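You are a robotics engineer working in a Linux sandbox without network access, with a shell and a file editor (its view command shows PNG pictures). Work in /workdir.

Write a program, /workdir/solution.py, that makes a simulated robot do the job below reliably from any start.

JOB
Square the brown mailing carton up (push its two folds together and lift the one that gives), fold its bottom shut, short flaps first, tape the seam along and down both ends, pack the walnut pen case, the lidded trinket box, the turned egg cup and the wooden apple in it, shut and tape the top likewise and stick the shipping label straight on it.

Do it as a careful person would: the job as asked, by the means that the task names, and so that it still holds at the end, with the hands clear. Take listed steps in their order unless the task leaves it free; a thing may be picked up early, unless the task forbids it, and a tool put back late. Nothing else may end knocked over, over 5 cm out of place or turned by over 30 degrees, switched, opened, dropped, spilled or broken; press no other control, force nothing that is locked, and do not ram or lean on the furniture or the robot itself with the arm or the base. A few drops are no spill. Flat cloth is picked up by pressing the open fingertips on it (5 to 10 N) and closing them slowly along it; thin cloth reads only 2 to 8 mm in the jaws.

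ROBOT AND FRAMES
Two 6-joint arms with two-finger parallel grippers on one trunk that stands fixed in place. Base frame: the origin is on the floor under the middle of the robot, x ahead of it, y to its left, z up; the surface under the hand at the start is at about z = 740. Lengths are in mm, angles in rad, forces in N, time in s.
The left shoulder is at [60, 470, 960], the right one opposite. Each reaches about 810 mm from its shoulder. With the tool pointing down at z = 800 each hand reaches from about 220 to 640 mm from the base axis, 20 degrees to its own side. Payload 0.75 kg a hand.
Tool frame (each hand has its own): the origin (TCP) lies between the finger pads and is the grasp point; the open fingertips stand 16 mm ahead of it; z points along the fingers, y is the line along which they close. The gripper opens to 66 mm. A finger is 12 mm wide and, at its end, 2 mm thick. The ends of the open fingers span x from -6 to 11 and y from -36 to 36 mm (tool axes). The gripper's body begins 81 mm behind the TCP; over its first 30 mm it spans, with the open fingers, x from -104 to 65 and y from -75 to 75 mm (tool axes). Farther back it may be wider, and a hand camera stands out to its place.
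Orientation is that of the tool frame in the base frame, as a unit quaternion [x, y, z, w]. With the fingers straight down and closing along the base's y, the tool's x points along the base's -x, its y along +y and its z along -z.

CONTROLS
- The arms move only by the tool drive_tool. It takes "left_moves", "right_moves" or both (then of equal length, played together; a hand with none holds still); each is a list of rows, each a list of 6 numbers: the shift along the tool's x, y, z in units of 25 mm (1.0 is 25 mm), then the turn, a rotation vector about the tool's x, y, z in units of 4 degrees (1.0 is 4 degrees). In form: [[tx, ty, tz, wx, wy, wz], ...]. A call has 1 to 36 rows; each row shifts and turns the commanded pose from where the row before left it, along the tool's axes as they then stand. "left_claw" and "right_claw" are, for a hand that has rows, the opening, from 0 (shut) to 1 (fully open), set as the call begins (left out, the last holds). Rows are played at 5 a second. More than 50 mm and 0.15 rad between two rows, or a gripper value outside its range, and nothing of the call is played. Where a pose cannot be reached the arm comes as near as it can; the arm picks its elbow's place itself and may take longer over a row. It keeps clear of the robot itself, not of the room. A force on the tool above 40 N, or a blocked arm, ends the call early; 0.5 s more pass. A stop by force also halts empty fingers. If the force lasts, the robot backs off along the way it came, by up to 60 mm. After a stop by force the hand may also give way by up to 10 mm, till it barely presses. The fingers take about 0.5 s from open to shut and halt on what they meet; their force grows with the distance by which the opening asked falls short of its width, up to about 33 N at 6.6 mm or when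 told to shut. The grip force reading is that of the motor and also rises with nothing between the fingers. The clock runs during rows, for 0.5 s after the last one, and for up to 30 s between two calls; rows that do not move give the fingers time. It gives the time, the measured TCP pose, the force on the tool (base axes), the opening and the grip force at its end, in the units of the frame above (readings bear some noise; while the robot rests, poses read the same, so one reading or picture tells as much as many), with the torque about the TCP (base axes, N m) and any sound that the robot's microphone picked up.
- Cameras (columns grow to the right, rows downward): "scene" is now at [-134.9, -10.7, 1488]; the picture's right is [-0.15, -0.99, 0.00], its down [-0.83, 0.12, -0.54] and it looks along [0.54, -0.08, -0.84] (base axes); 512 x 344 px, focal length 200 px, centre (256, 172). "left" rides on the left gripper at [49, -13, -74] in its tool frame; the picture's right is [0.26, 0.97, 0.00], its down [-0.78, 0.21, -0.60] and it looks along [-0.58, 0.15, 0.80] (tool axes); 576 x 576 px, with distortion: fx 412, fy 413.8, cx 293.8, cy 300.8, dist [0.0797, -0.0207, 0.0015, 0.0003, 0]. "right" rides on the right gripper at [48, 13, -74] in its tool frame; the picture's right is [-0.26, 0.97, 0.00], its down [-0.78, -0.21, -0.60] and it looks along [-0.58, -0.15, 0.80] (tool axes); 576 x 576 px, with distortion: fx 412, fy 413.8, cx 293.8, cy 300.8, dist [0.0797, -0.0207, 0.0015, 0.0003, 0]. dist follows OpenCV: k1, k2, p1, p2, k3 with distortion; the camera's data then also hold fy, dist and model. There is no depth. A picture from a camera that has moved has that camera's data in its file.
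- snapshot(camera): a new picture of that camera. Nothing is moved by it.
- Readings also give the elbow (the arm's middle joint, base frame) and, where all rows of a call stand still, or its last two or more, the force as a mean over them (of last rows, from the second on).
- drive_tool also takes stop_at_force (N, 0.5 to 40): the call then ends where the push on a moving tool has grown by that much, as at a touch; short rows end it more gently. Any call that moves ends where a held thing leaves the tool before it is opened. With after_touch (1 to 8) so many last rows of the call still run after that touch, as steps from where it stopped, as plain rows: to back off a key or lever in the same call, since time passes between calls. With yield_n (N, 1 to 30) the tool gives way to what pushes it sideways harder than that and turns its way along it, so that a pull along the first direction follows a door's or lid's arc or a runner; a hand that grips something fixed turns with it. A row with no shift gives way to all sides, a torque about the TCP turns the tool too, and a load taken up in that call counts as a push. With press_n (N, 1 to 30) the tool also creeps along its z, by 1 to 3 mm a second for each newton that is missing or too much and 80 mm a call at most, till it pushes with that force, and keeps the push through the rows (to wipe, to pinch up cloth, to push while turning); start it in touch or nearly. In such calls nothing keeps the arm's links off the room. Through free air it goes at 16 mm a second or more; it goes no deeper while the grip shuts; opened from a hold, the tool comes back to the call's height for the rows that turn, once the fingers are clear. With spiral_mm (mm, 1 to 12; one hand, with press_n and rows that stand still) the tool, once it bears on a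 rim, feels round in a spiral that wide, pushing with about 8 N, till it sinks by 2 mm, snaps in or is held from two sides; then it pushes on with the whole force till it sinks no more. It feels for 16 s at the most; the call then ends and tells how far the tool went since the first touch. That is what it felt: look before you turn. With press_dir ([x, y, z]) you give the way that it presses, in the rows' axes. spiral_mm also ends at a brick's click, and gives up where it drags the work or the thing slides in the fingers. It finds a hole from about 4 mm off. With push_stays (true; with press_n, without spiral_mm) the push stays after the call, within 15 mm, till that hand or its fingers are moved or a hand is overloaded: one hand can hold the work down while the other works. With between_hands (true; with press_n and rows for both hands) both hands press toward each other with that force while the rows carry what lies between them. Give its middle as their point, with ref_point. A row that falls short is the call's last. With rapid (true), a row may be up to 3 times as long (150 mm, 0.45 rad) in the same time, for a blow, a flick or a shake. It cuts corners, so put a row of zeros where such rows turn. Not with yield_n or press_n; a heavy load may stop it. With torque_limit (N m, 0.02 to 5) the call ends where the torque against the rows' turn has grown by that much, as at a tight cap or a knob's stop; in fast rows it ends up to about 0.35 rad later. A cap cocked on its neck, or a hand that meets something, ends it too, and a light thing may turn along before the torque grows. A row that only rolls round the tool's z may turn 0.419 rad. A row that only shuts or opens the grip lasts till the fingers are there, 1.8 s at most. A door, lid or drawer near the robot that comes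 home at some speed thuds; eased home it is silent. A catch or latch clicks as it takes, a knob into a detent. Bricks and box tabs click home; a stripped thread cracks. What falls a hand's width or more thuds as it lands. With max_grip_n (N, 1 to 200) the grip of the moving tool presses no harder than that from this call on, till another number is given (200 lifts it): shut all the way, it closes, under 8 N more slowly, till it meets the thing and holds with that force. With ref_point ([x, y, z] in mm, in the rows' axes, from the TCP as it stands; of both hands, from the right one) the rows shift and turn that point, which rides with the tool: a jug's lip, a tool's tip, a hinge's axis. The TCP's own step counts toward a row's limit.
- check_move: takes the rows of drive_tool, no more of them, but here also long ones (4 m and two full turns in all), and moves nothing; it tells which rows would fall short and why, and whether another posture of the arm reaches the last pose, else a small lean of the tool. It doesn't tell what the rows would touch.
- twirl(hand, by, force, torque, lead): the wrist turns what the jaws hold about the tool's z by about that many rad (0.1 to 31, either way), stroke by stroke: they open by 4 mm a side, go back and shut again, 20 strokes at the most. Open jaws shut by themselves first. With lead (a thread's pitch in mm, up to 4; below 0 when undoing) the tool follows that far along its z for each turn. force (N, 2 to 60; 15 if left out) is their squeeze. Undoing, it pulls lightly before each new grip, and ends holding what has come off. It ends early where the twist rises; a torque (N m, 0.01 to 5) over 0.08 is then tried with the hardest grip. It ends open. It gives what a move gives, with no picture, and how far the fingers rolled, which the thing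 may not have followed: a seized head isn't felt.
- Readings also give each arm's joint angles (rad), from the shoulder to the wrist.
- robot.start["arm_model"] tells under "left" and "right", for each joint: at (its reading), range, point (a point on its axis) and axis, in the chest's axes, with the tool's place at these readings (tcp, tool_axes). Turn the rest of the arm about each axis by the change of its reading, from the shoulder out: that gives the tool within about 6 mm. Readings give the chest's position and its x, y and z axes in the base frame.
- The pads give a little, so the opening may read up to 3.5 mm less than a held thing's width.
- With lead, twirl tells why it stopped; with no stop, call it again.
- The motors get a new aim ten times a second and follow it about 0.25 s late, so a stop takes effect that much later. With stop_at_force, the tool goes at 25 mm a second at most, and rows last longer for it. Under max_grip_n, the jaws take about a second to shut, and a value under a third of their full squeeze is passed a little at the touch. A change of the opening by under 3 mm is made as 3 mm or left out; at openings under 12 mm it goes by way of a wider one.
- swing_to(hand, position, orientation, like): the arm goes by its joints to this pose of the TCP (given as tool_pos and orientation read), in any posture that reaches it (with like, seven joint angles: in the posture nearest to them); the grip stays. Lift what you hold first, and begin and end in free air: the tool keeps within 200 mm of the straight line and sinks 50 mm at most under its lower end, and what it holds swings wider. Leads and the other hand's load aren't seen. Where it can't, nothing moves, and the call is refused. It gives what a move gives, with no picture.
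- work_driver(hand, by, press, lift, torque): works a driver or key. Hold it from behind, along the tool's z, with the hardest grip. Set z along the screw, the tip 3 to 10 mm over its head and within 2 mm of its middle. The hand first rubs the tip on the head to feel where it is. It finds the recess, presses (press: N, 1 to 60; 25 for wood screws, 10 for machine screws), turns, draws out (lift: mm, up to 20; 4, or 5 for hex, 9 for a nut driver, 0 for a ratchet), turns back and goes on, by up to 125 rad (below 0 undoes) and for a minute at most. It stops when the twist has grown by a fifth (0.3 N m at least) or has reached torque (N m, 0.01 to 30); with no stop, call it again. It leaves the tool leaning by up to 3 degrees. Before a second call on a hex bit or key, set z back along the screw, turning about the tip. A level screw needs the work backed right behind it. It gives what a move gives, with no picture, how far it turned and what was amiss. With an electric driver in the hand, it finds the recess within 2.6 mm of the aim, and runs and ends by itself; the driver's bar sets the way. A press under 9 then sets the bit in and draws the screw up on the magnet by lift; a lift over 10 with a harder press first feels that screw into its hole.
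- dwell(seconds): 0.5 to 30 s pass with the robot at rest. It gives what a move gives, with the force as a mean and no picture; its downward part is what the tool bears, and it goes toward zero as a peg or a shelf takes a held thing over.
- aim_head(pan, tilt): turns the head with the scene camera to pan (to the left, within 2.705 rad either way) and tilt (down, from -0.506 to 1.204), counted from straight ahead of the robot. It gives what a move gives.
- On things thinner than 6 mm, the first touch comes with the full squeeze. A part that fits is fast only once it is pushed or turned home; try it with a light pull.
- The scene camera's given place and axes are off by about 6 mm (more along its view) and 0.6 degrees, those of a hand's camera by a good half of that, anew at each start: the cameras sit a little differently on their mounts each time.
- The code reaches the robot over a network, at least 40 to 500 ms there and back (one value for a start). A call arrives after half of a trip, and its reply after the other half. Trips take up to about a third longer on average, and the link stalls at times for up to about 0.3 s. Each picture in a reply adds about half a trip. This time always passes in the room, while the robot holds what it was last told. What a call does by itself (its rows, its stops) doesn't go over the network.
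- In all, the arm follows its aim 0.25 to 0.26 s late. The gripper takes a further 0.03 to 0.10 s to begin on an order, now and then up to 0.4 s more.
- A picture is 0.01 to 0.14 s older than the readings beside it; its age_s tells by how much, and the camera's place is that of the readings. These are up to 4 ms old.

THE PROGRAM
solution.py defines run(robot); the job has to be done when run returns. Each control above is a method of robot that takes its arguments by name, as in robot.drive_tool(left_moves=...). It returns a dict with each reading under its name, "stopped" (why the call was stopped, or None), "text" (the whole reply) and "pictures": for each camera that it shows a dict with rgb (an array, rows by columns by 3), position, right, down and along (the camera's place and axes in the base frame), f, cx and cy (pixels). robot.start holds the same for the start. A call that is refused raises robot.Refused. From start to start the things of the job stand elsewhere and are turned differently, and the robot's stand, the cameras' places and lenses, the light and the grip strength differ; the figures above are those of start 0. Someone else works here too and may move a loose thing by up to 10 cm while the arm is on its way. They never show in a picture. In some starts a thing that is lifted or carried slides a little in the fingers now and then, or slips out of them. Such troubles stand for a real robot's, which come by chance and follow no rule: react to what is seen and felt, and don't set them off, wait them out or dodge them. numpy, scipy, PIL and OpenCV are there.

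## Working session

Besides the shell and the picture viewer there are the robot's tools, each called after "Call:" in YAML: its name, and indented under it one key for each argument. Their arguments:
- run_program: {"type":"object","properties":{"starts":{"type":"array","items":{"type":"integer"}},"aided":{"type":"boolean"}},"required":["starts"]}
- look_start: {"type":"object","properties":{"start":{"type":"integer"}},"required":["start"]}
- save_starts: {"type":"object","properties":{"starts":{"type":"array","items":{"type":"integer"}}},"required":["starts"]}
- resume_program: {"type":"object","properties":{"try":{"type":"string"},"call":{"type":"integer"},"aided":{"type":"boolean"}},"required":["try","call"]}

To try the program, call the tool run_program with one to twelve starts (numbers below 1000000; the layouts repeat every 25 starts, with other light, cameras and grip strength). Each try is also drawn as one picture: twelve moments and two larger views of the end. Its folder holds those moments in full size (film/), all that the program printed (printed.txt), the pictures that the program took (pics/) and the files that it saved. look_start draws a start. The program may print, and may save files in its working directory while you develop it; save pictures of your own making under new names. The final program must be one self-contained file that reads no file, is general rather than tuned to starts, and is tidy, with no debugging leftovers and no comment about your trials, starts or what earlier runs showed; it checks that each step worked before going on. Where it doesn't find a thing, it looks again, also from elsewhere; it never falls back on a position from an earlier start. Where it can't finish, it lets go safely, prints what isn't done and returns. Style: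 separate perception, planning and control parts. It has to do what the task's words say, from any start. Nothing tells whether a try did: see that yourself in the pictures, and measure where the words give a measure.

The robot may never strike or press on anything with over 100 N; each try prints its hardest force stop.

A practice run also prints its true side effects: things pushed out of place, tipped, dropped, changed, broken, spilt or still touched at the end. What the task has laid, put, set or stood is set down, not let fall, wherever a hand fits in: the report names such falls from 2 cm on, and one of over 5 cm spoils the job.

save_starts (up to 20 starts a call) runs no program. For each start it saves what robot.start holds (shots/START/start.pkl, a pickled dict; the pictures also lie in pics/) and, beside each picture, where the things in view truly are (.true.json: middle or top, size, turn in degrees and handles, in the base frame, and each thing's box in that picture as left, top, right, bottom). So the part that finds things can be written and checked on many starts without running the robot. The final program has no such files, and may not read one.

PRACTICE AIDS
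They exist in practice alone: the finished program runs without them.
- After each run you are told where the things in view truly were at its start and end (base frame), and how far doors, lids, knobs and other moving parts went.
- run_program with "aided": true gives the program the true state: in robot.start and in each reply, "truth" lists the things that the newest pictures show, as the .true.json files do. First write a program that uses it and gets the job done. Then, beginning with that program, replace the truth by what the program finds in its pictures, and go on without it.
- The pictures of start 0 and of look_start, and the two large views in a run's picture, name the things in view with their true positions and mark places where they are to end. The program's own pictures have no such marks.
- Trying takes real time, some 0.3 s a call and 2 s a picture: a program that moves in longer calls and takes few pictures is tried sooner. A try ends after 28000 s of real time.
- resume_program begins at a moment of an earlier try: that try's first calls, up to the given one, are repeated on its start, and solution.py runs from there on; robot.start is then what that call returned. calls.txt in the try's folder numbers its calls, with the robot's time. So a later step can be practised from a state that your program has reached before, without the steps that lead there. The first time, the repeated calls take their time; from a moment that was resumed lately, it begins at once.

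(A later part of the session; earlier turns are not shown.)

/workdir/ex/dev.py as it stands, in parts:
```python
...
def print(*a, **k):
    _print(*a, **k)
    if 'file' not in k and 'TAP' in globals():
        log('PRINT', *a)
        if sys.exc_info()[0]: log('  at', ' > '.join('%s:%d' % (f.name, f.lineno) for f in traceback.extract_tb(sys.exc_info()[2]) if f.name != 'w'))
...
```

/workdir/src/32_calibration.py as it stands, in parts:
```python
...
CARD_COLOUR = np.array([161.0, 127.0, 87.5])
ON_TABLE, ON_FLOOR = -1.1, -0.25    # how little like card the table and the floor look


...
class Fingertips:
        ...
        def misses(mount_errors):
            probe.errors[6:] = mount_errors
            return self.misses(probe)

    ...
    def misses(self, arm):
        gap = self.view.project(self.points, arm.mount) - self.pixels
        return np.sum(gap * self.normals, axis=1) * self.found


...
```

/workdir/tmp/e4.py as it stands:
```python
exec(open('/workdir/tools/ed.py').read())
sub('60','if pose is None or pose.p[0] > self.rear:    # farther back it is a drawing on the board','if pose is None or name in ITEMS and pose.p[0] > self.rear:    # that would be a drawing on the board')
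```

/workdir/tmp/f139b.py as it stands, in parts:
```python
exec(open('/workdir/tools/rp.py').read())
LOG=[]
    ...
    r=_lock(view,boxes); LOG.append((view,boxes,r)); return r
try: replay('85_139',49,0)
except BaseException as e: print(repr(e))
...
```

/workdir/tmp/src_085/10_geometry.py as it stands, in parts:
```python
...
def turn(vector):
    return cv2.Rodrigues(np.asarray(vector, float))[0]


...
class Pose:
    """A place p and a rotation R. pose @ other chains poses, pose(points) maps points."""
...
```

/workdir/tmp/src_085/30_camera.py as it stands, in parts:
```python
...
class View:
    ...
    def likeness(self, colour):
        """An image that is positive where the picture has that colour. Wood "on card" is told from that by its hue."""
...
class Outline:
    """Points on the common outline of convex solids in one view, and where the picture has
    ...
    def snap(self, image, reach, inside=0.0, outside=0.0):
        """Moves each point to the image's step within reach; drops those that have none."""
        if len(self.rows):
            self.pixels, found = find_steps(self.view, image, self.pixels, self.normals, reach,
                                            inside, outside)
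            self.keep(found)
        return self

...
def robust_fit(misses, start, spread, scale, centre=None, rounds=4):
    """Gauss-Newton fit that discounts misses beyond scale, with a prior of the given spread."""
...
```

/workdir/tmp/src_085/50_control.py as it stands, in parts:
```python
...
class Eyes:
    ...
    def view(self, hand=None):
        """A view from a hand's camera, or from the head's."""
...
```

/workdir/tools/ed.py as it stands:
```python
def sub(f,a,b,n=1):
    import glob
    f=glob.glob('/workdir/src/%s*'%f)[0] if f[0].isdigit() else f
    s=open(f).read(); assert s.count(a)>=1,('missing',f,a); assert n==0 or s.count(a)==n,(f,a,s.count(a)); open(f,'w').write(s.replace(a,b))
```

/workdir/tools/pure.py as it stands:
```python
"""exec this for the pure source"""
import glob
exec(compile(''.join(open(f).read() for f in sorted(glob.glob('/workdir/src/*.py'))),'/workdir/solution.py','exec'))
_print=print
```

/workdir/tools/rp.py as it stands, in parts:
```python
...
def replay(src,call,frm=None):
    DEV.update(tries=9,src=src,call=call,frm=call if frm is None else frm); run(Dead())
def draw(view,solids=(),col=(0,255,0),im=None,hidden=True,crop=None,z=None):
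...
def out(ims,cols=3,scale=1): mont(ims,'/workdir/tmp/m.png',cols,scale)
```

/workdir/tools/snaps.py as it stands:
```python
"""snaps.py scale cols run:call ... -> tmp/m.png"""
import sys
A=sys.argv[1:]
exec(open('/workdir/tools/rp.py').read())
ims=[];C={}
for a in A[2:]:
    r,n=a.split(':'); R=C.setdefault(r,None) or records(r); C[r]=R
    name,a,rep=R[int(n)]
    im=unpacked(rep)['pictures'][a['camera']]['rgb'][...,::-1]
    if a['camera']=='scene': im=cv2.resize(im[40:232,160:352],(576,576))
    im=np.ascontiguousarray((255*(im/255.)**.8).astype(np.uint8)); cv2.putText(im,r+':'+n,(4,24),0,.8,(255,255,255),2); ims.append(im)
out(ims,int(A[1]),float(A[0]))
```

```bash
cd /workdir && cat src/64_carton.py
```

```text
# ======================================================================================
# The job: working on the carton
# ======================================================================================


def slide(cell, goal):
    """Turns the flat carton as goal is turned, or else shifts it there, with two fingertips on it."""
    body = cell.body
    track_lean(cell)
    start = cell.carton.place
    by = wrap(goal.yaw - start.yaw)
    goal = swung(start, by) if abs(by) > 5 * DEG else Pose(goal.p, start.R)
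    way = cell.planner().sliding(start, goal, cell.carton.lean)
    hand = cell.begin(way)
    body.move({hand: way[1]}, 40)
    body.bear_down(hand, 10)
    body.trace({hand: way[2]}, 14, (14, 9), extra=2, press=hand.push)
    body.press({hand: -2 * Z})
    body.move({hand: way[2].backed(60)}, 60, pushes={hand: 0 * Z})
    cell.carton = lying_carton(goal, FLAT_LEAN)


def track_lean(cell):
    """Tracks the lying carton, however far it is opened, and returns its lean in degrees."""
    cell.park()
    shapes = [lying_carton(cell.carton.place, lean * DEG) for lean in (2, 15, 30, 45, 60, 75, 90, 105)]
    return cell.track(slack=30, shapes=shapes).lean / DEG


def open_out(cell):
    """Pushes the carton's folds together and lifts the right one till the short walls stand at 78
    degrees. Returns with both hands on it."""
    body, left, right = cell.body, cell.left, cell.right
    for look in (True, False):
        place, first = cell.carton.place, min(cell.carton.lean / DEG, 77)
        stop, lift = cell.planner().squaring(cell.carton.place, cell.carton.lean / DEG)
        cell.begin(stop)
        cell.begin(lift)
        if look:
            cell.track(left, right)
    along = place.R[:, 0]

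    def raise_fold(leans, push, speed):
        leans = [lean for lean in leans if lean > first - 1]
        if leans:
            diagonal = unit(place.R @ (LONG * X + SHORT * ry(-leans[-1] * DEG)[:, 0]))
            body.move({left: [stop_pose(place, lean) for lean in leans], right: [fold_pose(raised, lean) for lean in leans]},
                      speed, rows=4, pushes={left: max(push - 3, 0.8 * push) * along - 8 * Z, right: -push * diagonal})

    def gives():
        for leans, push in (([2], 6), ([2], 13), ([7], 13)):
            raise_fold(leans, push, 20)
        before = right.pose.p
        for lean, push in ((7, 24), (10, 24), (14, 22), (18, 18), (22, 14), (26, 11), (30, 8)):
            raise_fold([lean], push, 15)
        if first > 8 or 8 < (before - right.pose.p) @ along < 45:
            return True
        raise_fold([22, 14, 7, 2], 6, 30)
        return False

    body.move({left: stop_pose(place, first, 8, 15), right: lift[1].shifted(14 * Z)})
    body.settle(left, right)
    body.move({left: stop_pose(place, first, 8), right: lift[1].shifted(2 * Z)}, 40)
    free = right.force[2]
    for raised in (place.shifted(up * Z) for up in (0, 1.2, 2.4, 3.6)):    # till the right fingertips clear the table
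        body.move({left: stop[1], right: fold_pose(raised, first).shifted(3 * along)}, 20)
        if right.force[2] - free < 7:
            break
    body.settle(right, within=0.6)
    body.press({left: -8 * Z}, 4)
    if not (gives() or gives()):
        body.press({left: 0 * Z, right: 0 * Z}, 5)
        body.move({left: [stop_pose(place, first, 18, 4), stop[0]], right: [lift[1].shifted(8 * along), lift[0]]}, 40)
        raise Failed("neither fold gives")
    raise_fold([35, 40, 45, 50], 5, 40)
    raise_fold([57, 64, 71, 78], 3, 40)


def overfold(cell, last):
    """Goes on from open_out: rolls the right fingers on top of the fold, folds the carton on to
    the lean last (degrees) and lets it spring back."""
    body, left, right, place = cell.body, cell.left, cell.right, cell.carton.place

    def inward(lean, force):
        return {right: -force * place.R @ ry(-lean * DEG)[:, 0]}

    def arc(start, end, count):
        return [overfold_pose(place, lean) for lean in np.linspace(start, end, count)]

    body.move({right: [fold_pose(place, 76, tilt) for tilt in (-30, -10, 10, 30)]}, 100, pushes=inward(55, 3))
    body.move({right: [fold_pose(place, lean, 30) for lean in (81, 86, 92)]}, 30, pushes=inward(60, 6))
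    body.move({right: [fold_pose(place, 92, 30 + 18 * share, share) for share in (0.25, 0.5, 0.75, 1)]}, 60, pushes=inward(82, 9))
    body.press({left: 0 * Z})
    body.move({left: [left.aim.shifted(10 * Z - 8 * place.R[:, 0]), left.retreat(170)]})
    body.move({right: arc(94, 112, 6)}, 30)
    body.move({right: arc(116, last, 7)}, 40, pushes={right: 0 * Z})
    body.wait(8)
    body.move({right: arc(last, 100, 6) + [overfold_pose(place, lean).shifted(up * Z)
                                           for lean, up in ((90, 4), (80, 16), (78, 70))]}, 40)
    cell.carton = lying_carton(place @ Pose([-20, 0, 0]), SQUARE)


def stand_up(cell):
    """Stands the lying carton at the place of work, its near end up."""
    body, hand = cell.body, cell.right
    cell.park()
    if cell.track(shapes=[at_work(cell.carton)]).stands:
        return
    way = cell.planner().standing_up(cell.carton)
    cell.begin(way)
    body.move({hand: way[1:3]}, 80)
    body.arrive(hand, way[3], 80)
    body.claw(0, hand)
    if not 0.5 < hand.gap < 9:
        raise Failed("the fingers missed the carton's wall")
    body.move({hand: way[4]}, 60)
    body.move({hand: way[5:-3]})
    body.move({hand: way[-3].shifted(3 * Z)}, 40)
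    body.move({hand: hand.aim.shifted(max(-hand.lag[2], 0) * Z)}, 40)    # no deeper than the table lets it
    body.claw(44, hand)
    cell.carton = way.detail
    body.move({hand: way[-2:]}, 80)
    cell.park()
    cell.track()


def tip_over(cell):
    """Lays the standing carton on its side, its open end toward the robot."""
    body = cell.body
    cell.park()
    if not cell.track(shapes=[tipped(cell.carton)]).stands:
        return
    ways = {cell.begin(way): way for way in cell.planner().tipping(cell.carton)}

    def squeeze(index):
        return {hand: -7 * way.detail[index] for hand, way in ways.items()}

    body.move({hand: way[1].shifted(5 * way.detail[0]) for hand, way in ways.items()}, 60)
    body.settle(*ways)
    body.move({hand: way[1] for hand, way in ways.items()}, 20, rows=8, pushes=squeeze(0))
    body.move({hand: way[2] for hand, way in ways.items()}, 50)
    body.move({hand: way[3:-2] for hand, way in ways.items()}, 70, pushes=squeeze(-1))
    body.move({hand: way[-2] for hand, way in ways.items()}, 30)
    body.move({hand: way[-2].shifted(3 * way.detail[-1]) for hand, way in ways.items()}, 20, rows=6,
              pushes=dict.fromkeys(ways, 0 * Z))
    cell.carton = tipped(cell.carton)
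    body.move({hand: way[-1] for hand, way in ways.items()}, 60)
    cell.park()
    cell.track()


def spread_flaps(cell):
    """Bends both long flaps out, so that the gripper fits into the carton."""
    body = cell.body
    cell.park()
    ways = {cell.begin(way): way for way in cell.planner().spreading(cell.track(flaps=[0, 2]))}
    body.move({hand: way[1] for hand, way in ways.items()}, 60)
    body.settle(*ways)
    body.trace({hand: way[2:] for hand, way in ways.items()}, most=(6, 10))
    body.move({hand: [way[8], way[6], way[5], way[5].shifted(50 * Z)] for hand, way in ways.items()}, 60,
              pushes=dict.fromkeys(ways, 0 * Z))
    cell.carton = cell.carton.folded(SPREAD)
    cell.park()
    if cell.track(flaps=[0, 2]).flaps[0, ::2].max() > -45 * DEG:
        raise Failed("the flaps don't stay spread")


def raise_flaps(cell):
    """Brings the long flaps upright, and draws the carton back to its place by them."""
    body = cell.body
    cell.park()
    ways = {cell.begin(way): way for way in cell.planner().raising(cell.track(flaps=[0, 2]))}
    body.move({hand: way[1] for hand, way in ways.items()}, 60)
    body.settle(*ways)
    body.claw(0, *ways)
    if not all(0.5 < hand.gap < 9 for hand in ways):
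        raise Failed("the fingers missed a flap")
    body.trace({hand: way[2:] for hand, way in ways.items()}, most=(6, 8), extra=2)
    body.press(dict.fromkeys(ways, 0 * Z))
    body.claw(30, *ways)
    body.move({hand: hand.retreat(60) for hand in ways})
    cell.carton = at_work(cell.carton)
    cell.carton.flaps[0, ::2] = UPRIGHT * DEG
    cell.park()
    if cell.track(flaps=[0, 2]).flaps[0, ::2].min() < -28 * DEG:
        raise Failed("the flaps don't stay up")


def fold_flaps(cell):
    """Folds the short flaps in, and the long ones so far over them that they keep them down."""
    body, left, right = cell.body, cell.left, cell.right
    cell.park()
    if cell.track(flaps=[0, 2]).flaps[0, 2] > 15 * DEG:    # it keeps the short ones down already
        return pin_flap(cell)
    if has_strayed(cell.carton, 12, 6) or not possible(cell.planner().folding_short, cell.carton):
        raise_flaps(cell)
    carton = cell.carton
    shut, spread = cell.planner().folding_short(carton)
    cell.begin(spread)
    cell.begin(shut)
    body.settle(left, right)
    body.trace({left: shut.poses, right: spread.poses}, astray=12)
    dragged = -4 if cell.packed else -9    # how far the fingertips take the carton along meanwhile
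    body.trace({right: [tip_at(carton.pose([dragged, -22, z]), spread[-1].R) for z in (47, 34)]}, 5)
    body.move({left: [left.aim.backed(25), left.retreat(100)]}, pushes={left: 0 * Z})
    cell.carton.flaps[0, 1::2] = 98 * DEG

    pinch = cell.planner().pinching_long(cell.track())
    cell.begin(pinch)
    body.arrive(left, pinch[1], 60)
    body.claw(0, left)
    if not 0.5 < left.gap < 9:
        raise Failed("the fingers missed the long flap")
    body.trace({left: pinch[2:-2]}, most=(6, 8), astray=12)
    body.move({right: right.aim.shifted(110 * Z)}, pushes={right: 0 * Z})
    cell.carton.flaps[0, 1:] = np.array([88, 62, 88]) * DEG

    def making_way(angles):    # the left fingers lift their flap as the other one passes these angles
        return {left: [pinch[-3].toward(pinch[-2], np.clip((angle - 35) / 25, 0, 1)) for angle in angles]}

    push, holding = cell.planner().pushing_long(cell.track(), -55, 24), left.push
    cell.begin(push)
    body.trace({right: push[1:], **making_way(push.detail[1:])}, 8, (12, 9))
    body.move({right: push[-2:3:-1] + [push[4].backed(60)], **making_way([*push.detail[-2:3:-1], 0])},
              pushes={right: 0 * Z, left: holding})
    cell.carton.flaps[0, 0] = 40 * DEG
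    pin_flap(cell, making_way)
    body.press({left: 0 * Z})
    body.claw(16, left)
    body.move({left: pinch[-1]}, 60)
    cell.carton.flaps[0, 2] = 25 * DEG


def pin_flap(cell, making_way=lambda angles: {}):
    """Presses the right hand's long flap down near its far end, which keeps the carton from sliding."""
    body, hand = cell.body, cell.right
    way = cell.planner().pushing_long(cell.track(), 68, 44)
    cell.begin(way)
    body.trace({hand: way[1:], **making_way(way.detail[1:])}, 10, (6, 8))
    body.press({hand: -13 * Z})
    if (hand.pose.p - way[-1].p)[2] > 7:
        raise Failed("the long flap doesn't go down")
    cell.carton.flaps[0, 0] = SQUARE


def turn_round(cell):
    """Turns the shut carton, stroke by stroke, till it stands as it should for the work on it."""
    body = cell.body
    for _ in range(6):
        cell.park()
        if not has_strayed(cell.track(), np.inf, 8):
            return
        ways = {cell.begin(way): way for way in cell.planner().turning(cell.carton)}
        body.move({hand: way[1] for hand, way in ways.items()}, 60)
        body.settle(*ways)
        body.trace({hand: way[2:-2] for hand, way in ways.items()}, 16, (6, 6))
        cell.carton = ways[cell.left].detail
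        body.move({hand: way[-2:] for hand, way in ways.items()}, 60, pushes=dict.fromkeys(ways, 0 * Z))
    raise Failed("the carton doesn't turn")


def hold_shut(cell):
    """Presses both long flaps down with the left hand, and leaves it there. A carton that has strayed
    is drawn back to its place with both hands meanwhile."""
    body, left, right = cell.body, cell.left, cell.right
    if not right.push.any():
        if has_strayed(cell.carton, np.inf, 20):
            turn_round(cell)
        cell.park()
        cell.carton = cell.carton.folded(np.array([40, 88, 40, 88]))
        cell.track(flaps=[0, 2])
        pin_flap(cell)
    cell.park()
    carton = cell.track(flaps=[2])
    way = cell.planner().holding_shut(carton)
    cell.begin(way)
    body.trace({left: way[1:]}, 9, (6, 12))
    body.press({left: -12 * Z})
    if (left.pose.p - way[-1].p)[2] > 7:
        raise Failed("the flaps don't go down")
    cell.carton = Carton(carton.pose, SQUARE, carton.flaps).folded(90)
    if has_strayed(carton, 25, 8):
        home = at_work(cell.carton)
        shift = home.pose @ carton.pose.inverse()
        body.trace({hand: shift @ hand.aim for hand in (left, right)}, 10, (9, 0), extra=2, press=-10 * Z)
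        body.press({hand: -12 * Z for hand in (left, right)})
        cell.carton = home
    outward = cell.carton.pose.R[:, 0]
    body.move({right: [right.aim.shifted(22 * Z + 4 * outward), right.aim.shifted(70 * Z + 50 * outward)]}, 60,
              pushes={right: 0 * Z})
    cell.park(right)
    cell.track(slack=24)
```

```bash
cd /workdir && cat > tmp/f139c.py <<'E'
exec(open('/workdir/tools/rp.py').read())
LOG=[]
def lock_on(view, boxes, outside):
    guess = view.pose
    x, spread = np.zeros(6), np.array([15.0] * 3 + [0.06] * 3)
    def camera(x): return Pose(guess.p + x[:3], turn(x[3:]) @ guess.R)
    t=[]
    for reach in (70, 50, 30, 15, 8, 4, 3):
        o=Outline(view, boxes); n=len(o.rows)
        outline = o.snap(view.likeness("card"), reach, -0.15, outside); t.append((n,len(outline.rows)))
        if len(outline.rows) < 40: break
        x, _ = robust_fit(lambda x: outline.misses(boxes, camera(x)), x, spread, reach / 4, np.zeros(6))
        view.pose = camera(x)
    im=draw(view,list(boxes))
    for p in outline.pixels: cv2.circle(im,tuple(np.round(p).astype(int).tolist()),2,(0,0,255),-1)
    view.pose = guess
    med=np.median(np.abs(outline.misses(boxes, camera(x))))
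    ok=not(len(outline.rows) < 60 or med > 0.7)
    if outside>-1: print(view.hand,outside,t,round(med,2),ok); LOG.append(im); LOG.append(cv2.cvtColor(np.clip(128+100*view.likeness('card'),0,255).astype(np.uint8),cv2.COLOR_GRAY2BGR))
    return outline if ok else None
try: replay('85_139',49,0)
except BaseException as e: print(repr(e))
out(LOG[:12],6,0.4)
E
git -C /workdir status >/dev/null 2>&1; OLD=85 python3 - <<'E' 2>&1 | tail -22
import re
s=open('/workdir/tmp/f139c.py').read()
s=s.replace("try: replay","_l=lock_on\ndef lock_on(v,b): return _l(v,b,-1.1) or _l(v,b,-0.25)\ntry: replay")
exec(s)
E
```

```text
Trouble with the step 'look round': the flat carton isn't to be seen.
failed at call 7
left -0.25 [(120, 68), (137, 68), (153, 80), (148, 65), (145, 49), (138, 40), (141, 35)] 0.61 False
left -0.25 [(100, 62), (100, 55), (89, 56), (93, 45), (104, 51), (88, 53), (88, 52)] 0.11 False
left -0.25 [(69, 47), (44, 35)] 5.13 False
left -0.25 [(97, 67), (86, 59), (90, 55), (83, 55), (94, 57), (96, 58), (94, 58)] 0.12 False
left -0.25 [(58, 37)] 10.52 False
right -0.25 [(63, 43), (54, 46), (53, 47), (52, 46), (71, 43), (86, 42), (86, 42)] 0.07 False
right -0.25 [(114, 46), (109, 67), (88, 53), (85, 55), (86, 54), (89, 54), (93, 58)] 0.14 False
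Trouble with the step 'look round': the hands' cameras don't show the flat carton well.
failed at call 49
ended at call 49
```

View /workdir/tmp/m.png

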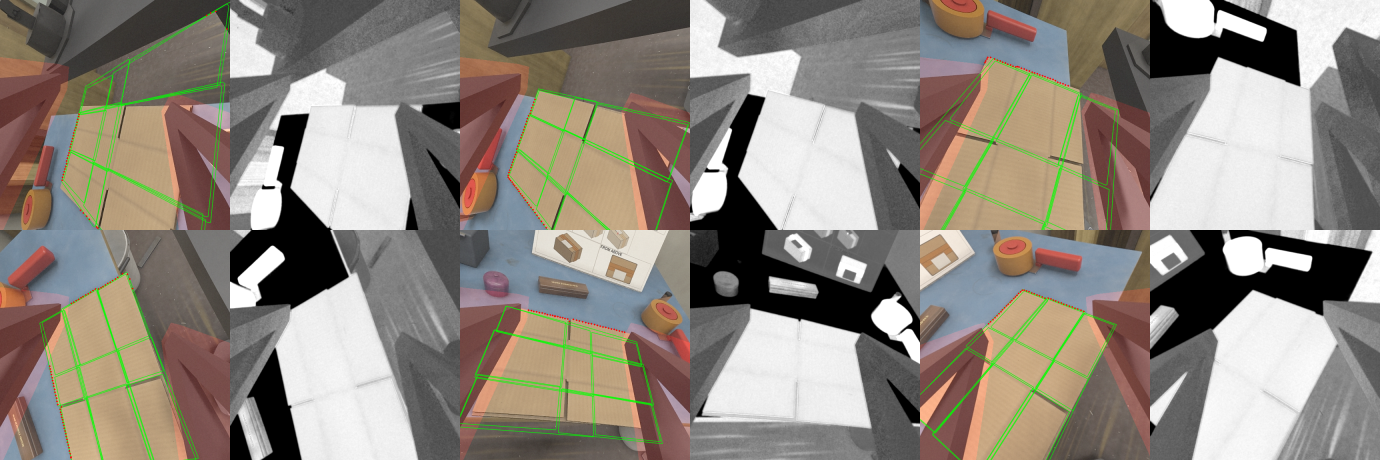

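```bash
cd /workdir && python3 - <<'E'
exec(open('tools/ed.py').read())
sub('32','''def lock_on(view, boxes, outside):
    """The boxes' outline in a view whose camera may be off by some degrees, or None. It is taken
    where the likeness to card falls below outside."""
''','''def lock_on(view, boxes, step):
    """The boxes' outline in a view whose camera may be off by some degrees, or None. step gives the
    least likeness to card inside the outline and the most outside."""
''')
sub('32','reach, -0.15, outside)','reach, *step)')
sub('32','''ON_TABLE, ON_FLOOR = -1.1, -0.25    # how little like card the table and the floor look
''','''ON_TABLE, ON_FLOOR = (-0.15, -1.1), (0.6, 0.55)    # the steps at the card's edge, by what lies behind it
''')
E
(python3 tmp/cal2.py 85_139 83_114 82_89 77_39 85_147 85_142 > tmp/c1.txt 2>&1 & python3 tmp/cal2.py 85_132 85_127 85_125 85_131 85_135 85_148 > tmp/c2.txt 2>&1; wait); cat tmp/c1.txt tmp/c2.txt
```

```text
85_139 [(3, 8), (6, 8)] miss 0.7 0.9 [ 406.7 -145.8] d flat [-0.2 -1.9] d tool [array([-0.8, -1.9, -1.6]), array([ 2. , -1.8, -1.2])]
83_114 [(6, 7), (6, 7)] miss 0.5 1.0 [ 405.9 -144.6] d flat [-0.2 -0.5] d tool [array([-0.2, -0.2,  0. ]), array([ 0.3, -0.3, -0.5])]
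82_89 [(6, 7), (7, 8)] miss 0.5 0.6 [ 407.  -144.5] d flat [-0.  -0.3] d tool [array([ 0.2, -0.2, -0.4]), array([ 0.4, -0.3, -0.2])]
77_39 [(6, 7), (6, 8)] miss 0.4 0.8 [ 405.9 -145.1] d flat [ 0.3 -0.7] d tool [array([ 0.2, -0.3, -0.1]), array([ 0.8, -0.5, -0.6])]
85_147 [(8, 8), (8, 8)] miss 0.7 0.7 [ 319.4 -115.7] d flat [0. 0.] d tool [array([0., 0., 0.]), array([0., 0., 0.])]
85_142 [(8, 8), (8, 8)] miss 0.7 0.7 [ 427.3 -130. ] d flat [0. 0.] d tool [array([0., 0., 0.]), array([0., 0., 0.])]
85_132 [(8, 8), (8, 8)] miss 0.8 0.8 [ 386.2 -263.7] d flat [0. 0.] d tool [array([0., 0., 0.]), array([0., 0., 0.])]
85_127 [(8, 8), (8, 8)] miss 0.7 0.7 [429.8 -60.6] d flat [0. 0.] d tool [array([0., 0., 0.]), array([0., 0., 0.])]
85_125 [(7, 7), (8, 8)] miss 0.5 0.5 [ 451.  -186.4] d flat [0. 0.] d tool [array([0., 0., 0.]), array([0., 0., 0.])]
85_131 [(8, 8), (7, 7)] miss 0.5 0.5 [ 408.3 -152.2] d flat [0. 0.] d tool [array([0., 0., 0.]), array([0., 0., 0.])]
85_135 [(7, 8), (7, 7)] miss 0.5 0.6 [ 372.8 -152.3] d flat [-0.6  0.5] d tool [array([-0.2, -0. , -0.1]), array([-0.8,  0.5, -0. ])]
85_148 [(6, 7), (8, 8)] miss 1.5 1.5 [ 399.4 -144.4] d flat [ 0.1 -0.1] d tool [array([ 0. , -0.1, -0. ]), array([ 0.1, -0.1, -0. ])]
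```

```bash
cd /workdir && cat tools/lg.sh tools/mv.sh; W=200 tools/lg.sh 085_132 205 250; tools/mv.sh 085_132 200 330 | head -40
```

```text
#!/bin/sh
# lg.sh run_start from to [all]: log lines between two calls
awk -v a=$2 -v b=$3 '$1>=a && $1<=b' /workdir/runs/$(echo $1 | sed 's/_/_start/')*/log.txt | { if [ -z "$4" ]; then grep -v 'stops so far' | grep -v '^[0-9]* t[0-9]' | grep -v '^[0-9]* snap \(left\|right\)' | grep -v 'SIGHT .* None True'; else grep -- "$4"; fi; } | sed 's/array//g; s/  */ /g' | cut -c1-${W:-200}
#!/bin/sh
# mv.sh run_start from to: all log lines, compact
awk -v a=$2 -v b=$3 '$1>=a && $1<=b' /workdir/runs/$(echo $1 | sed 's/_/_start/')*/log.txt | grep -v 'stops so far' | grep -v '^[0-9]* snap \(left\|right\)' | sed -E 's/<[a-z_]+:[0-9]+//; s/ t[0-9]+ / /; s/array//g; s/ +/ /g; s/\[ /[/g; s/ \]/]/g; s/ push \[-?0. -?0. -?0.\]//g; s/(-?[0-9]+)\.[0-9]?/\1/g; s/ \|/|/g' | cut -c1-${W:-190}
206 TRACK track_lean:2573<make_room:3135 [ 413.2 -282.1 745.9] yaw -84.8 lean 2.0 [0. 0. 0. 0.] err [ 1.2 0.5 -0.3] spread 0.0 yaw -0.4 0.2s
207 snap scene 
207 WORKPLACE ([], []) 1.4s
207 STEP 2 square the carton up t373
208 snap scene 
210 TRACK track_lean:2573<square_up:3157 [ 413.2 -282.1 745.9] yaw -84.8 lean 2.0 [0. 0. 0. 0.] err [ 1.2 0.5 -0.3] spread 0.0 yaw -0.4 0.2s
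210 WAY stop the left fold room 17 cost 0 left
210 WAY lift the right fold room 26 cost 0 right
210 WAY stop the left fold room 17 cost 0 left
210 WAY lift the right fold room 26 cost 0 right
214 snap scene bbf=0 btf=0 bw=178 fbf=0 ftf=0 lbf=0 ltf=0 lw=2
216 TRACK open_out:2586<square_up:3162 [ 411.9 -282. 745.9] yaw -85.0 lean 2.0 [0. 0. 0. 0.] err [-0.5 0.5 -0.4] spread 0.8 yaw -0.5 0.2s
216 WAY stop the left fold room 17 cost 0 left
216 WAY lift the right fold room 27 cost 0 right
247 STOP stopped in row 10 (right hand): the force on the tool passed its limit at 45 N (the readings are from after the stop); the commanded pose is now the measured one
247 PRINT Trouble with the step 'square the carton up': a move was stopped (stopped in row 10 (right hand): the force on the tool passed its limit at 45 N (the readings are from after the stop); the c
247 at attempt:3201 > square_up:3163 > overfold:2642 > move:2016 > follow:1980
247 PRINT failed at call 247
200 trace:2046| r [425 -423 764] lag [0 -2 3] F [-6 4 10] push [12 -2 -32] gap 65
201 slide:2564| r [425 -424 764] lag [0 -0 2] F [1 1 -1] push [-0 -0 -2] gap 65
202 slide:2565| r [426 -425 829] lag [-1 -0 -2] F [0 1 -3] gap 65
203 park:2173| r [313 -468 1185] lag [-0 -2 -2] F [0 0 -2] gap 65
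204 snap scene 
206 TRACK track_lean:2573 [413 -282 745] yaw -84 lean 2 [0 0 0 0] err [1 0 -0] spread 0 yaw -0 0s
207 snap scene 
207 SIGHT tape gun None True [463 -601] 4 err [1 2] -0 age 5 0s
207 SIGHT label None True [547 -52] 7 err [-1 0] 0 age 0 0s
207 SIGHT trinket box None True [303 -572] 90 err [2 -0] 0 age 0 0s
207 SIGHT apple None True [584 -498] 15 err [2 0] 0 age 0 0s
207 SIGHT pen case None True [407 -725] 143 err [3 0] -0 age 0 0s
207 SIGHT egg cup None True [595 -418] 30 err [-3 3] 0 age 0 0s
207 WORKPLACE ([], []) 1s
207 STEP 2 square the carton up t373
208 snap scene 
210 TRACK track_lean:2573 [413 -282 745] yaw -84 lean 2 [0 0 0 0] err [1 0 -0] spread 0 yaw -0 0s
210 WAY stop the left fold room 17 cost 0 left
210 WAY lift the right fold room 26 cost 0 right
210 WAY stop the left fold room 17 cost 0 left
210 WAY lift the right fold room 26 cost 0 right
211 begin:2154| l [364 -81 824] lag [-1 -0 -2] F [-2 4 1] gap 0
212 begin:2154| r [421 -470 830] lag [-0 -0 -3] F [1 0 1] gap 65
213 settle:2065| r [419 -470 826] lag [0 -1 1] F [0 1 0] gap 65
214 snap scene bbf=0 btf=0 bw=178 fbf=0 ftf=0 lbf=0 ltf=0 lw=2
216 TRACK open_out:2586 [411 -282 745] yaw -85 lean 2 [0 0 0 0] err [-0 0 -0] spread 0 yaw -0 0s
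216 WAY stop the left fold room 17 cost 0 left
216 WAY lift the right fold room 27 cost 0 right
217 begin:2154| l [363 -81 821] lag [-1 -0 0] F [2 -4 0] gap 0
218 begin:2154| r [417 -469 826] lag [0 -2 1] F [3 0 -2] gap 65
219 open_out:2607| l [362 -92 768] lag [0 0 -0] F [-3 4 1] gap 0| r [416 -468 773] lag [2 -2 -1] F [1 -1 2] gap 65
220 settle:2065| r [418 -469 770] lag [0 -1 1] F [-2 1 1] gap 65
221 settle:2065| l [362 -93 768] lag [0 1 -0] F [-4 4 1] gap 0| r [417 -470 770] lag [1 -0 0] F [2 0 -1] gap 65
222 settle:2065| l [361 -92 768] lag [1 0 -1] F [4 -6 -3] gap 0| r [419 -471 772] lag [-0 -0 -1] F [0 0 -4] gap 65
223 settle:2065| l [361 -89 763] lag [1 -1 4] F [-2 3 2] gap 0| r [419 -471 772] lag [-0 0 -0] F [-3 0 1] gap 65
224 open_out:2609| l [363 -92 755] lag [-1 0 -0] F [-1 3 1] gap 0| r [420 -471 760] lag [-1 0 -1] F [-2 0 1] gap 65
225 open_out:2612| l [366 -96 755] lag [-2 -1 -0] F [-3 5 2] gap 0| r [418 -466 758] lag [-0 0 -0] F [-1 0 0] gap 65
226 settle:2065| r [418 -466 756] lag [0 0 0] F [-2 0 1] gap 65
227 settle:2065| r [417 -465 757] lag [0 -0 0] F [3 -1 -2] gap 65
228 open_out:2616| l [364 -96 753] lag [-1 -0 1] F [-3 4 7] push [-0 -0 -8] gap 0
```

```bash
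cd /workdir; W=170 tools/mv.sh 085_132 238 330 | grep -v "settle\|SIGHT" | cut -c1-175; python3 tools/snaps.py 1.0 3 85_132:286 2>&1 | tail -1; grep -n "snap scene" runs/085_start132/log.txt | awk '$1>240' | tail -22 | cut -c1-100
```

```text
238 raise_fold:2593| l [364 -97 754] lag [-1 -0 0] F [-3 11 8] push [0 -6 -8] gap 0| r [418 -442 821] lag [-2 -3 -2] F [1 -6 0] push [-0 7 -1] gap 65
239 raise_fold:2593| l [363 -94 753] lag [-0 -2 1] F [6 -5 0] push [0 -4 -8] gap 0| r [414 -415 855] lag [-1 0 -1] F [0 -4 -2] push [-0 4 -1] gap 65
240 raise_fold:2593| l [363 -92 751] lag [-0 -2 0] F [1 3 2] push [0 -2 -8] gap 0| r [410 -355 884] lag [-2 1 -2] F [4 -2 0] push [-0 2 -1] gap 65
241 overfold:2636| r [407 -356 885] lag [0 1 0] F [-3 -3 2] push [-0 1 -2] gap 65
242 overfold:2637| r [404 -314 890] lag [0 -2 -0] F [-2 -4 7] push [-0 3 -5] gap 65
243 overfold:2638| r [403 -344 911] lag [2 -0 -2] F [-6 -2 17] push [-0 1 -8] gap 65
244 overfold:2639| l [363 -91 752] lag [-0 -3 -0] F [0 1 -2] gap 0
245 overfold:2640| l [354 23 876] lag [-1 -0 -1] F [3 -3 -2] gap 0
246 overfold:2641| r [396 -290 898] lag [5 -6 1] F [-4 -2 7] push [-0 1 -8] gap 65
247 STOP stopped in row 10 (right hand): the force on the tool passed its limit at 45 N (the readings are from after the stop); the commanded pose is now the measured one
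247 overfold:2642| r [398 -265 868] lag [0 0 0] F [-2 -1 4] gap 65
247 PRINT Trouble with the step 'square the carton up': a move was stopped (stopped in row 10 (right hand): the force on the tool passed its limit at 45 N (the readings a
247 at attempt:3201 > square_up:3163 > overfold:2642 > move:2016 > follow:1980
247 PRINT failed at call 247
248 release:2429| r [397 -265 868] lag [0 0 -0] F [-1 -1 3] gap 65
249 claw:2077| r [397 -265 869] lag [0 0 -0] F [-2 0 3] gap 65
250 release:2438| r [395 -223 936] lag [0 -0 0] F [-3 -4 -1] gap 65
251 park:2173| r [305 -471 1178] lag [7 0 5] F [2 -1 2] gap 65
253 release:2429| l [354 24 875] lag [-1 -1 -1] F [1 1 0] gap 0
254 claw:2077| l [354 24 875] lag [-1 -1 -1] F [-1 0 0] gap 0
255 release:2438| l [349 64 937] lag [-0 -0 4] F [2 -2 -2] gap 0
256 park:2173| l [332 327 1183] lag [-0 -1 4] F [0 -1 -1] gap 0
257 claw:2077| l [331 328 1184] lag [0 -2 3] F [-1 -1 -2] gap 65
259 snap scene bbf=-1 btf=-4 bw=92 rbf=-1 rtf=0 rw=88
261 TRACK track_lean:2573 [406 -226 813] yaw -92 lean 87 [0 0 0 0] err [1 0 -0] spread 1 yaw -0 1s
261 STEP 3 stand it bottom up t463
262 snap scene bbf=-1 btf=-4 bw=92 rbf=-1 rtf=0 rw=88
264 TRACK stand_up:2653 [406 -226 813] yaw -92 lean 87 [0 0 0 0] err [1 0 -0] spread 0 yaw -0 0s
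264 WAY stand the carton up room 7 cost 0 right
265 begin:2154| r [258 -226 890] lag [-0 4 4] F [0 0 2] gap 55
268 stand_up:2657| r [334 -225 886] lag [0 -1 3] F [-1 -1 2] gap 55
269 arrive:2071| r [359 -227 880] lag [0 0 4] F [-1 -2 2] gap 55
274 claw:2077| r [359 -223 886] lag [-0 -3 -1] F [0 0 0] gap 2
275 stand_up:2662| r [357 -229 928] lag [1 1 1] F [0 2 -5] gap 2
276 stand_up:2663| r [419 -29 914] lag [2 0 10] F [-5 -6 -2] gap 2
277 stand_up:2664| r [422 -32 910] lag [-0 3 2] F [6 6 6] gap 2
278 stand_up:2665| r [422 -32 910] lag [-0 3 2] F [5 4 4] gap 2
279 claw:2077| r [421 -31 910] lag [0 2 1] F [2 2 0] gap 44
280 stand_up:2668| r [416 -34 1002] lag [-0 0 10] F [4 5 0] gap 44
281 park:2173| r [315 -470 1180] lag [-1 -0 3] F [2 -1 2] gap 44
282 claw:2077| r [313 -469 1180] lag [-0 -0 3] F [1 -1 -1] gap 65
283 snap scene bbf=-0 fbf=1 lbf=1 rbf=-1
285 TRACK stand_up:2670 [365 -80 861] yaw -48 lean 85 [0 0 0 0] err [2 -0 0] spread 0 yaw 0 0s
285 STEP 4 fold the bottom shut t499
286 snap scene bbf=-0 fbf=1 lbf=1 rbf=-1
288 TRACK fold_flaps:2739 [365 -80 861] yaw -48 lean 85 [5 0 2 0] err [2 -0 0] spread 0 yaw 0 2s
288 WAY fold the near short flap room 8 cost 0 left
288 WAY fold the far short flap room 9 cost 0 right
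288 WAY fold the near short flap room 8 cost 0 left
288 WAY fold the far short flap room 9 cost 0 right
289 begin:2154| r [447 -194 982] lag [-0 0 7] F [-4 -2 1] gap 65
292 begin:2154| l [314 74 1052] lag [0 0 8] F [0 0 1] gap 0
294 begin:2154| l [250 16 950] lag [0 -0 5] F [0 3 2] gap 0
300 trace:2046| l [256 11 954] lag [-0 -0 5] F [-1 2 0] push [0 0 0] gap 0| r [442 -187 991] lag [0 0 2] F [6 1 -2] push [0 0 -0] gap 65
301 trace:2046| l [262 4 960] lag [-1 -0 1] F [-1 2 0] push [0 -0 3] gap 0| r [437 -180 993] lag [-0 0 1] F [5 2 -1] push [0 0 0] gap 65
302 trace:2046| l [264 -1 959] lag [0 0 2] F [-1 2 -2] push [-0 -0 4] gap 0| r [433 -174 995] lag [-1 1 0] F [6 1 -2] push [0 0 1] gap 65
303 trace:2046| l [267 -8 962] lag [2 1 0] F [-2 2 -3] push [-0 -0 6] gap 0| r [431 -172 995] lag [-4 5 1] F [7 0 -1] push [0 0 2] gap 65
304 trace:2046| l [274 -11 967] lag [-1 -0 -4] F [-1 2 -2] push [0 0 6] gap 0| r [421 -159 996] lag [-0 -0 -1] F [6 0 0] push [-0 2 2] gap 65
305 trace:2046| l [276 -15 962] lag [-0 -1 0] F [-2 1 -2] push [0 -0 4] gap 0| r [413 -152 992] lag [2 -0 0] F [5 1 -1] push [-1 1 1] gap 65
306 trace:2046| l [279 -21 963] lag [1 -1 -1] F [-2 3 0] push [0 -0 4] gap 0| r [409 -145 991] lag [1 0 -0] F [6 1 0] push [0 2 2] gap 65
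307 trace:2046| l [282 -24 957] lag [0 -1 2] F [-2 4 1] push [0 -1 3] gap 0| r [404 -139 986] lag [0 1 1] F [4 1 0] push [0 2 2] gap 65
308 trace:2046| l [285 -27 957] lag [-0 -1 0] F [-2 4 0] push [1 -2 5] gap 0| r [400 -131 984] lag [-0 -0 0] F [5 1 -1] push [1 3 3] gap 65
309 trace:2046| l [288 -31 954] lag [-0 -0 0] F [-2 5 0] push [1 -2 5] gap 0| r [395 -124 980] lag [-0 -0 1] F [3 0 -1] push [1 3 4] gap 65
310 trace:2046| l [290 -35 951] lag [-0 1 0] F [-2 5 0] push [1 -2 6] gap 0| r [394 -120 978] lag [-3 2 -0] F [3 -2 -1] push [1 2 4] gap 65
311 trace:2046| l [290 -37 949] lag [0 1 -0] F [-3 5 1] push [0 -2 6] gap 0| r [393 -117 977] lag [-6 3 -4] F [2 -4 2] push [0 3 4] gap 65
312 trace:2046| l [291 -37 943] lag [0 0 1] F [-1 5 0] push [0 -1 6] gap 0| r [390 -112 972] lag [-7 4 -6] F [5 -3 5] push [-2 3 1] gap 65
313 trace:2046| l [292 -40 941] lag [0 1 -0] F [-2 4 0] push [0 -1 6] gap 0| r [385 -107 965] lag [-6 4 -5] F [5 -7 8] push [-4 3 -3] gap 65
314 trace:2046| l [295 -39 936] lag [-1 -0 0] F [-2 3 0] push [0 -0 6] gap 0| r [360 -84 949] lag [15 -13 4] F [1 -4 3] push [-5 4 -6] gap 65
314 PRINT Trouble with the step 'fold the bottom shut': a hand is held up.
314 at attempt:3201 > <lambda>:3109 > fold_flaps:2748 > trace:2048
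314 PRINT failed at call 314
315 release:2429| r [375 -98 947] lag [0 0 6] F [-3 -4 -2] gap 65
316 claw:2077| r [376 -98 947] lag [-0 0 5] F [-3 -4 -1] gap 65
317 release:2438| r [385 -113 1031] lag [-0 3 5] F [0 -1 -2] gap 65
318 park:2173| r [311 -470 1182] lag [1 0 1] F [2 -1 1] gap 65
320 release:2429| l [296 -37 930] lag [-2 -2 7] F [-1 2 0] gap 0
321 claw:2077| l [296 -37 929] lag [-2 -2 7] F [0 2 0] gap 0
322 release:2438| l [269 -4 998] lag [0 -3 7] F [1 -4 0] gap 0
323 park:2173| l [364 -9 1111] lag [0 -0 7] F [0 0 -1] gap 0
325 park:2173| l [333 327 1186] lag [-1 -1 0] F [0 -1 -1] gap 0
326 claw:2077| l [333 328 1187] lag [-1 -2 0] F [0 -1 -1] gap 65
328 snap scene bbf=-1 fbf=-0 lbf=1 lw=56 rbf=1
330 TRACK FAILED fold_flaps:2739
330 PRINT Trouble with the step 'fold the bottom shut': the carton isn't as it should be.
330 at attempt:3201 > <lambda>:3109 > fold_flaps:2739 > track:2319
330 PRINT failed at call 330
3:3 snap scene bbf=0
39:40 snap scene bbf=0
43:41 snap scene bbf=0
44:42 snap scene bbf=0
52:43 snap scene 
56:46 snap scene 
247:204 snap scene 
251:207 snap scene 
260:208 snap scene 
271:214 snap scene bbf=0 btf=0 bw=178 fbf=0 ftf=0 lbf=0 ltf=0 lw=2
321:259 snap scene bbf=-1 btf=-4 bw=92 rbf=-1 rtf=0 rw=88
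326:262 snap scene bbf=-1 btf=-4 bw=92 rbf=-1 rtf=0 rw=88
349:283 snap scene bbf=-0 fbf=1 lbf=1 rbf=-1
354:286 snap scene bbf=-0 fbf=1 lbf=1 rbf=-1
400:328 snap scene bbf=-1 fbf=-0 lbf=1 lw=56 rbf=1
407:333 snap scene bbf=-1 fbf=-0 lbf=1 lw=56 rbf=1
414:338 snap scene bbf=-1 fbf=-0 lbf=1 lw=56 rbf=1
421:343 snap scene bbf=-1 fbf=-0 lbf=1 lw=56 rbf=1
428:348 snap scene bbf=-1 fbf=-0 lbf=1 lw=56 rbf=1
435:353 snap scene bbf=-1 fbf=-0 lbf=1 lw=56 rbf=1
442:358 snap scene bbf=-1 fbf=-0 lbf=1 lw=56 rbf=1
```

```bash
cd /workdir && for d in runs/08[2-5]_start*; do echo -n "$(basename $d | sed 's/_start/_/') sq:"; grep "TRACK track_lean.*square_up" $d/log.txt | sed -E 's/.*lean +([-0-9]+).*/\1/' | tr '\n' ' '; echo -n " fold:"; grep "TRACK fold_flaps" $d/log.txt | head -3 | sed -E 's/.*lean +([-0-9]+).*/\1/' | tr '\n' ' '; echo -n " F:"; grep -A0 "t[0-9]* overfold" $d/log.txt | sed -n '7p' | sed -E 's/.*\| r (\[[^]]*\]).*F (\[[^]]*\]).*/\1 \2/' | tr -s ' '; done 2>/dev/null | head -60; grep -n "def overfold_pose" -B2 -A12 src/44_poses.py
```

```text
082_79 sq:2 91  fold:87 89 87  F:[ 407. -180.4 867.9] [ -7 -10 22]
082_82 sq:2 90  fold:88 84 88  F:[ 389.2 -248.9 868.1] [ -8 -11 29]
082_87 sq:2 91  fold:88 84 84  F:[ 419.2 -131.7 866.1] [ -7 -10 16]
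082_88 sq:2 91  fold:87 90 87  F:[ 385.5 -168.4 866.3] [ -9 -11 20]
082_89 sq:2 92  fold:88 91 89  F:[ 397.6 -172.7 867. ] [ -8 -12 26]
082_91 sq:2 93  fold:86 87 87  F:[ 390.5 -223.1 863.5] [ -6 -10 23]
082_92 sq:2 91  fold:88 88 87  F:[ 414.3 -163.2 863.7] [-7 -9 20]
082_93 sq:2 91  fold:87 87 87  F:[ 383.8 -180.7 865. ] [ -7 -11 24]
082_94 sq:2 92  fold:87 88 90  F:[ 407.4 -157.3 865.2] [ -6 -10 24]
082_95 sq:2 91  fold:87 88 91  F:[ 399. -178.1 867.3] [ -7 -11 20]
082_96 sq:2 91  fold:87 89 87  F:[ 377.7 -153. 867. ] [ -7 -10 24]
082_97 sq:2 90  fold:86 88 87  F:[ 382.9 -248.8 870. ] [ -8 -11 31]
083_100 sq:2 90  fold:88 89 88  F:[ 420.5 -211.6 868. ] [ -9 -10 21]
083_101 sq:2 91  fold:87 88 87  F:[ 412.1 -203.4 866. ] [-5 -6 22]
083_102 sq:2 91  fold:86 84 87  F:[ 379.9 -166.1 866.7] [ -7 -12 22]
083_103 sq:2 91  fold:87 87 89  F:[ 359.8 -141.8 865.7] [ -7 -11 25]
083_105 sq:2 91  fold:89 85 90  F:[ 393.3 -228.2 868. ] [ -6 -10 23]
083_106 sq:2 92  fold:87 84 85  F:[ 390.8 -186.1 867.1] [-6 -9 20]
083_108 sq:2 91  fold:88 87 89  F:[ 390. -147.8 865.9] [-5 -9 21]
083_109 sq:2 91  fold:87 88 89  F:[ 380.1 -200.7 869. ] [ -8 -10 23]
083_110 sq:2 92  fold:87 89 87  F:[ 382.6 -143.2 864.7] [ -5 -10 21]
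083_111 sq:2 92  fold:87 90 89  F:[ 413.2 -276.4 863.7] [-8 -8 24]
083_114 sq:2 91  fold:87 88 86  F:[ 398.2 -175.4 867.9] [ -7 -11 24]
083_119 sq:2 92  fold:88 88 90  F:[ 394.2 -140.4 868.5] [-5 -8 20]
084_104 sq:2 92  fold:87 88 90  F:[ 409.2 -178.2 867.4] [ -8 -10 23]
084_107 sq:2 91  fold:88 84 87  F:[ 389.8 -260.8 868. ] [-8 -9 28]
084_112 sq:2 90  fold:87 90 87  F:[ 420.4 -134.2 869.6] [ -8 -13 23]
084_113 sq:2 91  fold:87 89 88  F:[ 387.6 -155.1 862.2] [-11 -16 21]
084_115 sq:2 92  fold:88 90 89  F:[ 382.5 -137. 866.8] [ -6 -10 19]
084_116 sq:2 92  fold:86 86 88  F:[ 392.6 -224.3 867. ] [ -9 -11 30]
084_117 sq:2 91  fold:86 89 86  F:[ 423.8 -162. 866.7] [ -7 -11 20]
084_118 sq:2 91  fold:87 86 87  F:[ 369.6 -166.8 866.2] [ -6 -10 24]
084_120 sq:2 91  fold:88 87 88  F:[ 400.1 -169.6 869.3] [ -8 -12 24]
084_122 sq:2 90  fold:87 87 88  F:[ 376.1 -240.8 866.5] [ -8 -10 25]
084_123 sq:2 2 92  fold: F:[ 392.7 -109. 864.3] [ -5 -10 25]
084_124 sq:2 32 91  fold:88 86 88  F:[ 394. -180.2 851.6] [-2 -4 1]
085_125 sq:2 91  fold:86 87 87  F:[ 416.1 -204.9 866.3] [ -8 -10 22]
085_127 sq:2 2 91  fold:87 85 87  F:[ 384.1 -162. 866. ] [ -7 -11 23]
085_131 sq:2 92  fold:87 80 88  F:[ 385.1 -185.3 866.6] [ -7 -10 22]
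085_132 sq:2 87  fold:85  F:--
085_135 sq:2 89  fold:87 81 87  F:[ 392.1 -142.8 869.3] [ -6 -12 24]
085_138 sq:2 91  fold:88 87 88  F:[ 387.4 -162.8 866.3] [-7 -9 22]
085_139 sq: fold: F:085_142 sq:2 90  fold:87 88 87  F:[ 419.3 -162.9 866.2] [ -7 -10 23]
085_145 sq:2 91  fold:87 86 86  F:[ 398.4 -179. 868.2] [ -8 -10 24]
085_146 sq:2 92  fold:86 87 86  F:[ 376. -152.6 867.7] [ -6 -11 22]
085_147 sq:2 90  fold:87 81 89  F:[ 376.8 -243.9 865.5] [ -8 -10 26]
085_148 sq:2 92  fold:86 88 88  F:[ 390. -139.4 868.1] [-7 -9 21]
74-
75-
76:def overfold_pose(place, lean):
77-    """The same beyond square, so steeply that the carton folds rather than slides."""
78-    return fold_pose(place, lean, np.interp(lean, [115, 142], [48, 40]), 1)
79-
80-
81-def tips_on_flap(carton, k, angle, spot, R, face=-1, y=0.0):
82-    """The fingertips on a flap's outer (face -1) or inner face, at spot (along, from the crease)."""
83-    flap = carton.flap(k, 0, angle * DEG)
84-    normal = face * flap.R[:, 1]
85-    room = CARD / 2 + 4.6 * abs(normal @ R[:, 0]) + (0 if y else 2 * abs(normal @ R[:, 1]))
86-    return tip_at(flap([spot[0], 0, spot[1]]) + room * normal, R, y=y)
87-
88-
```

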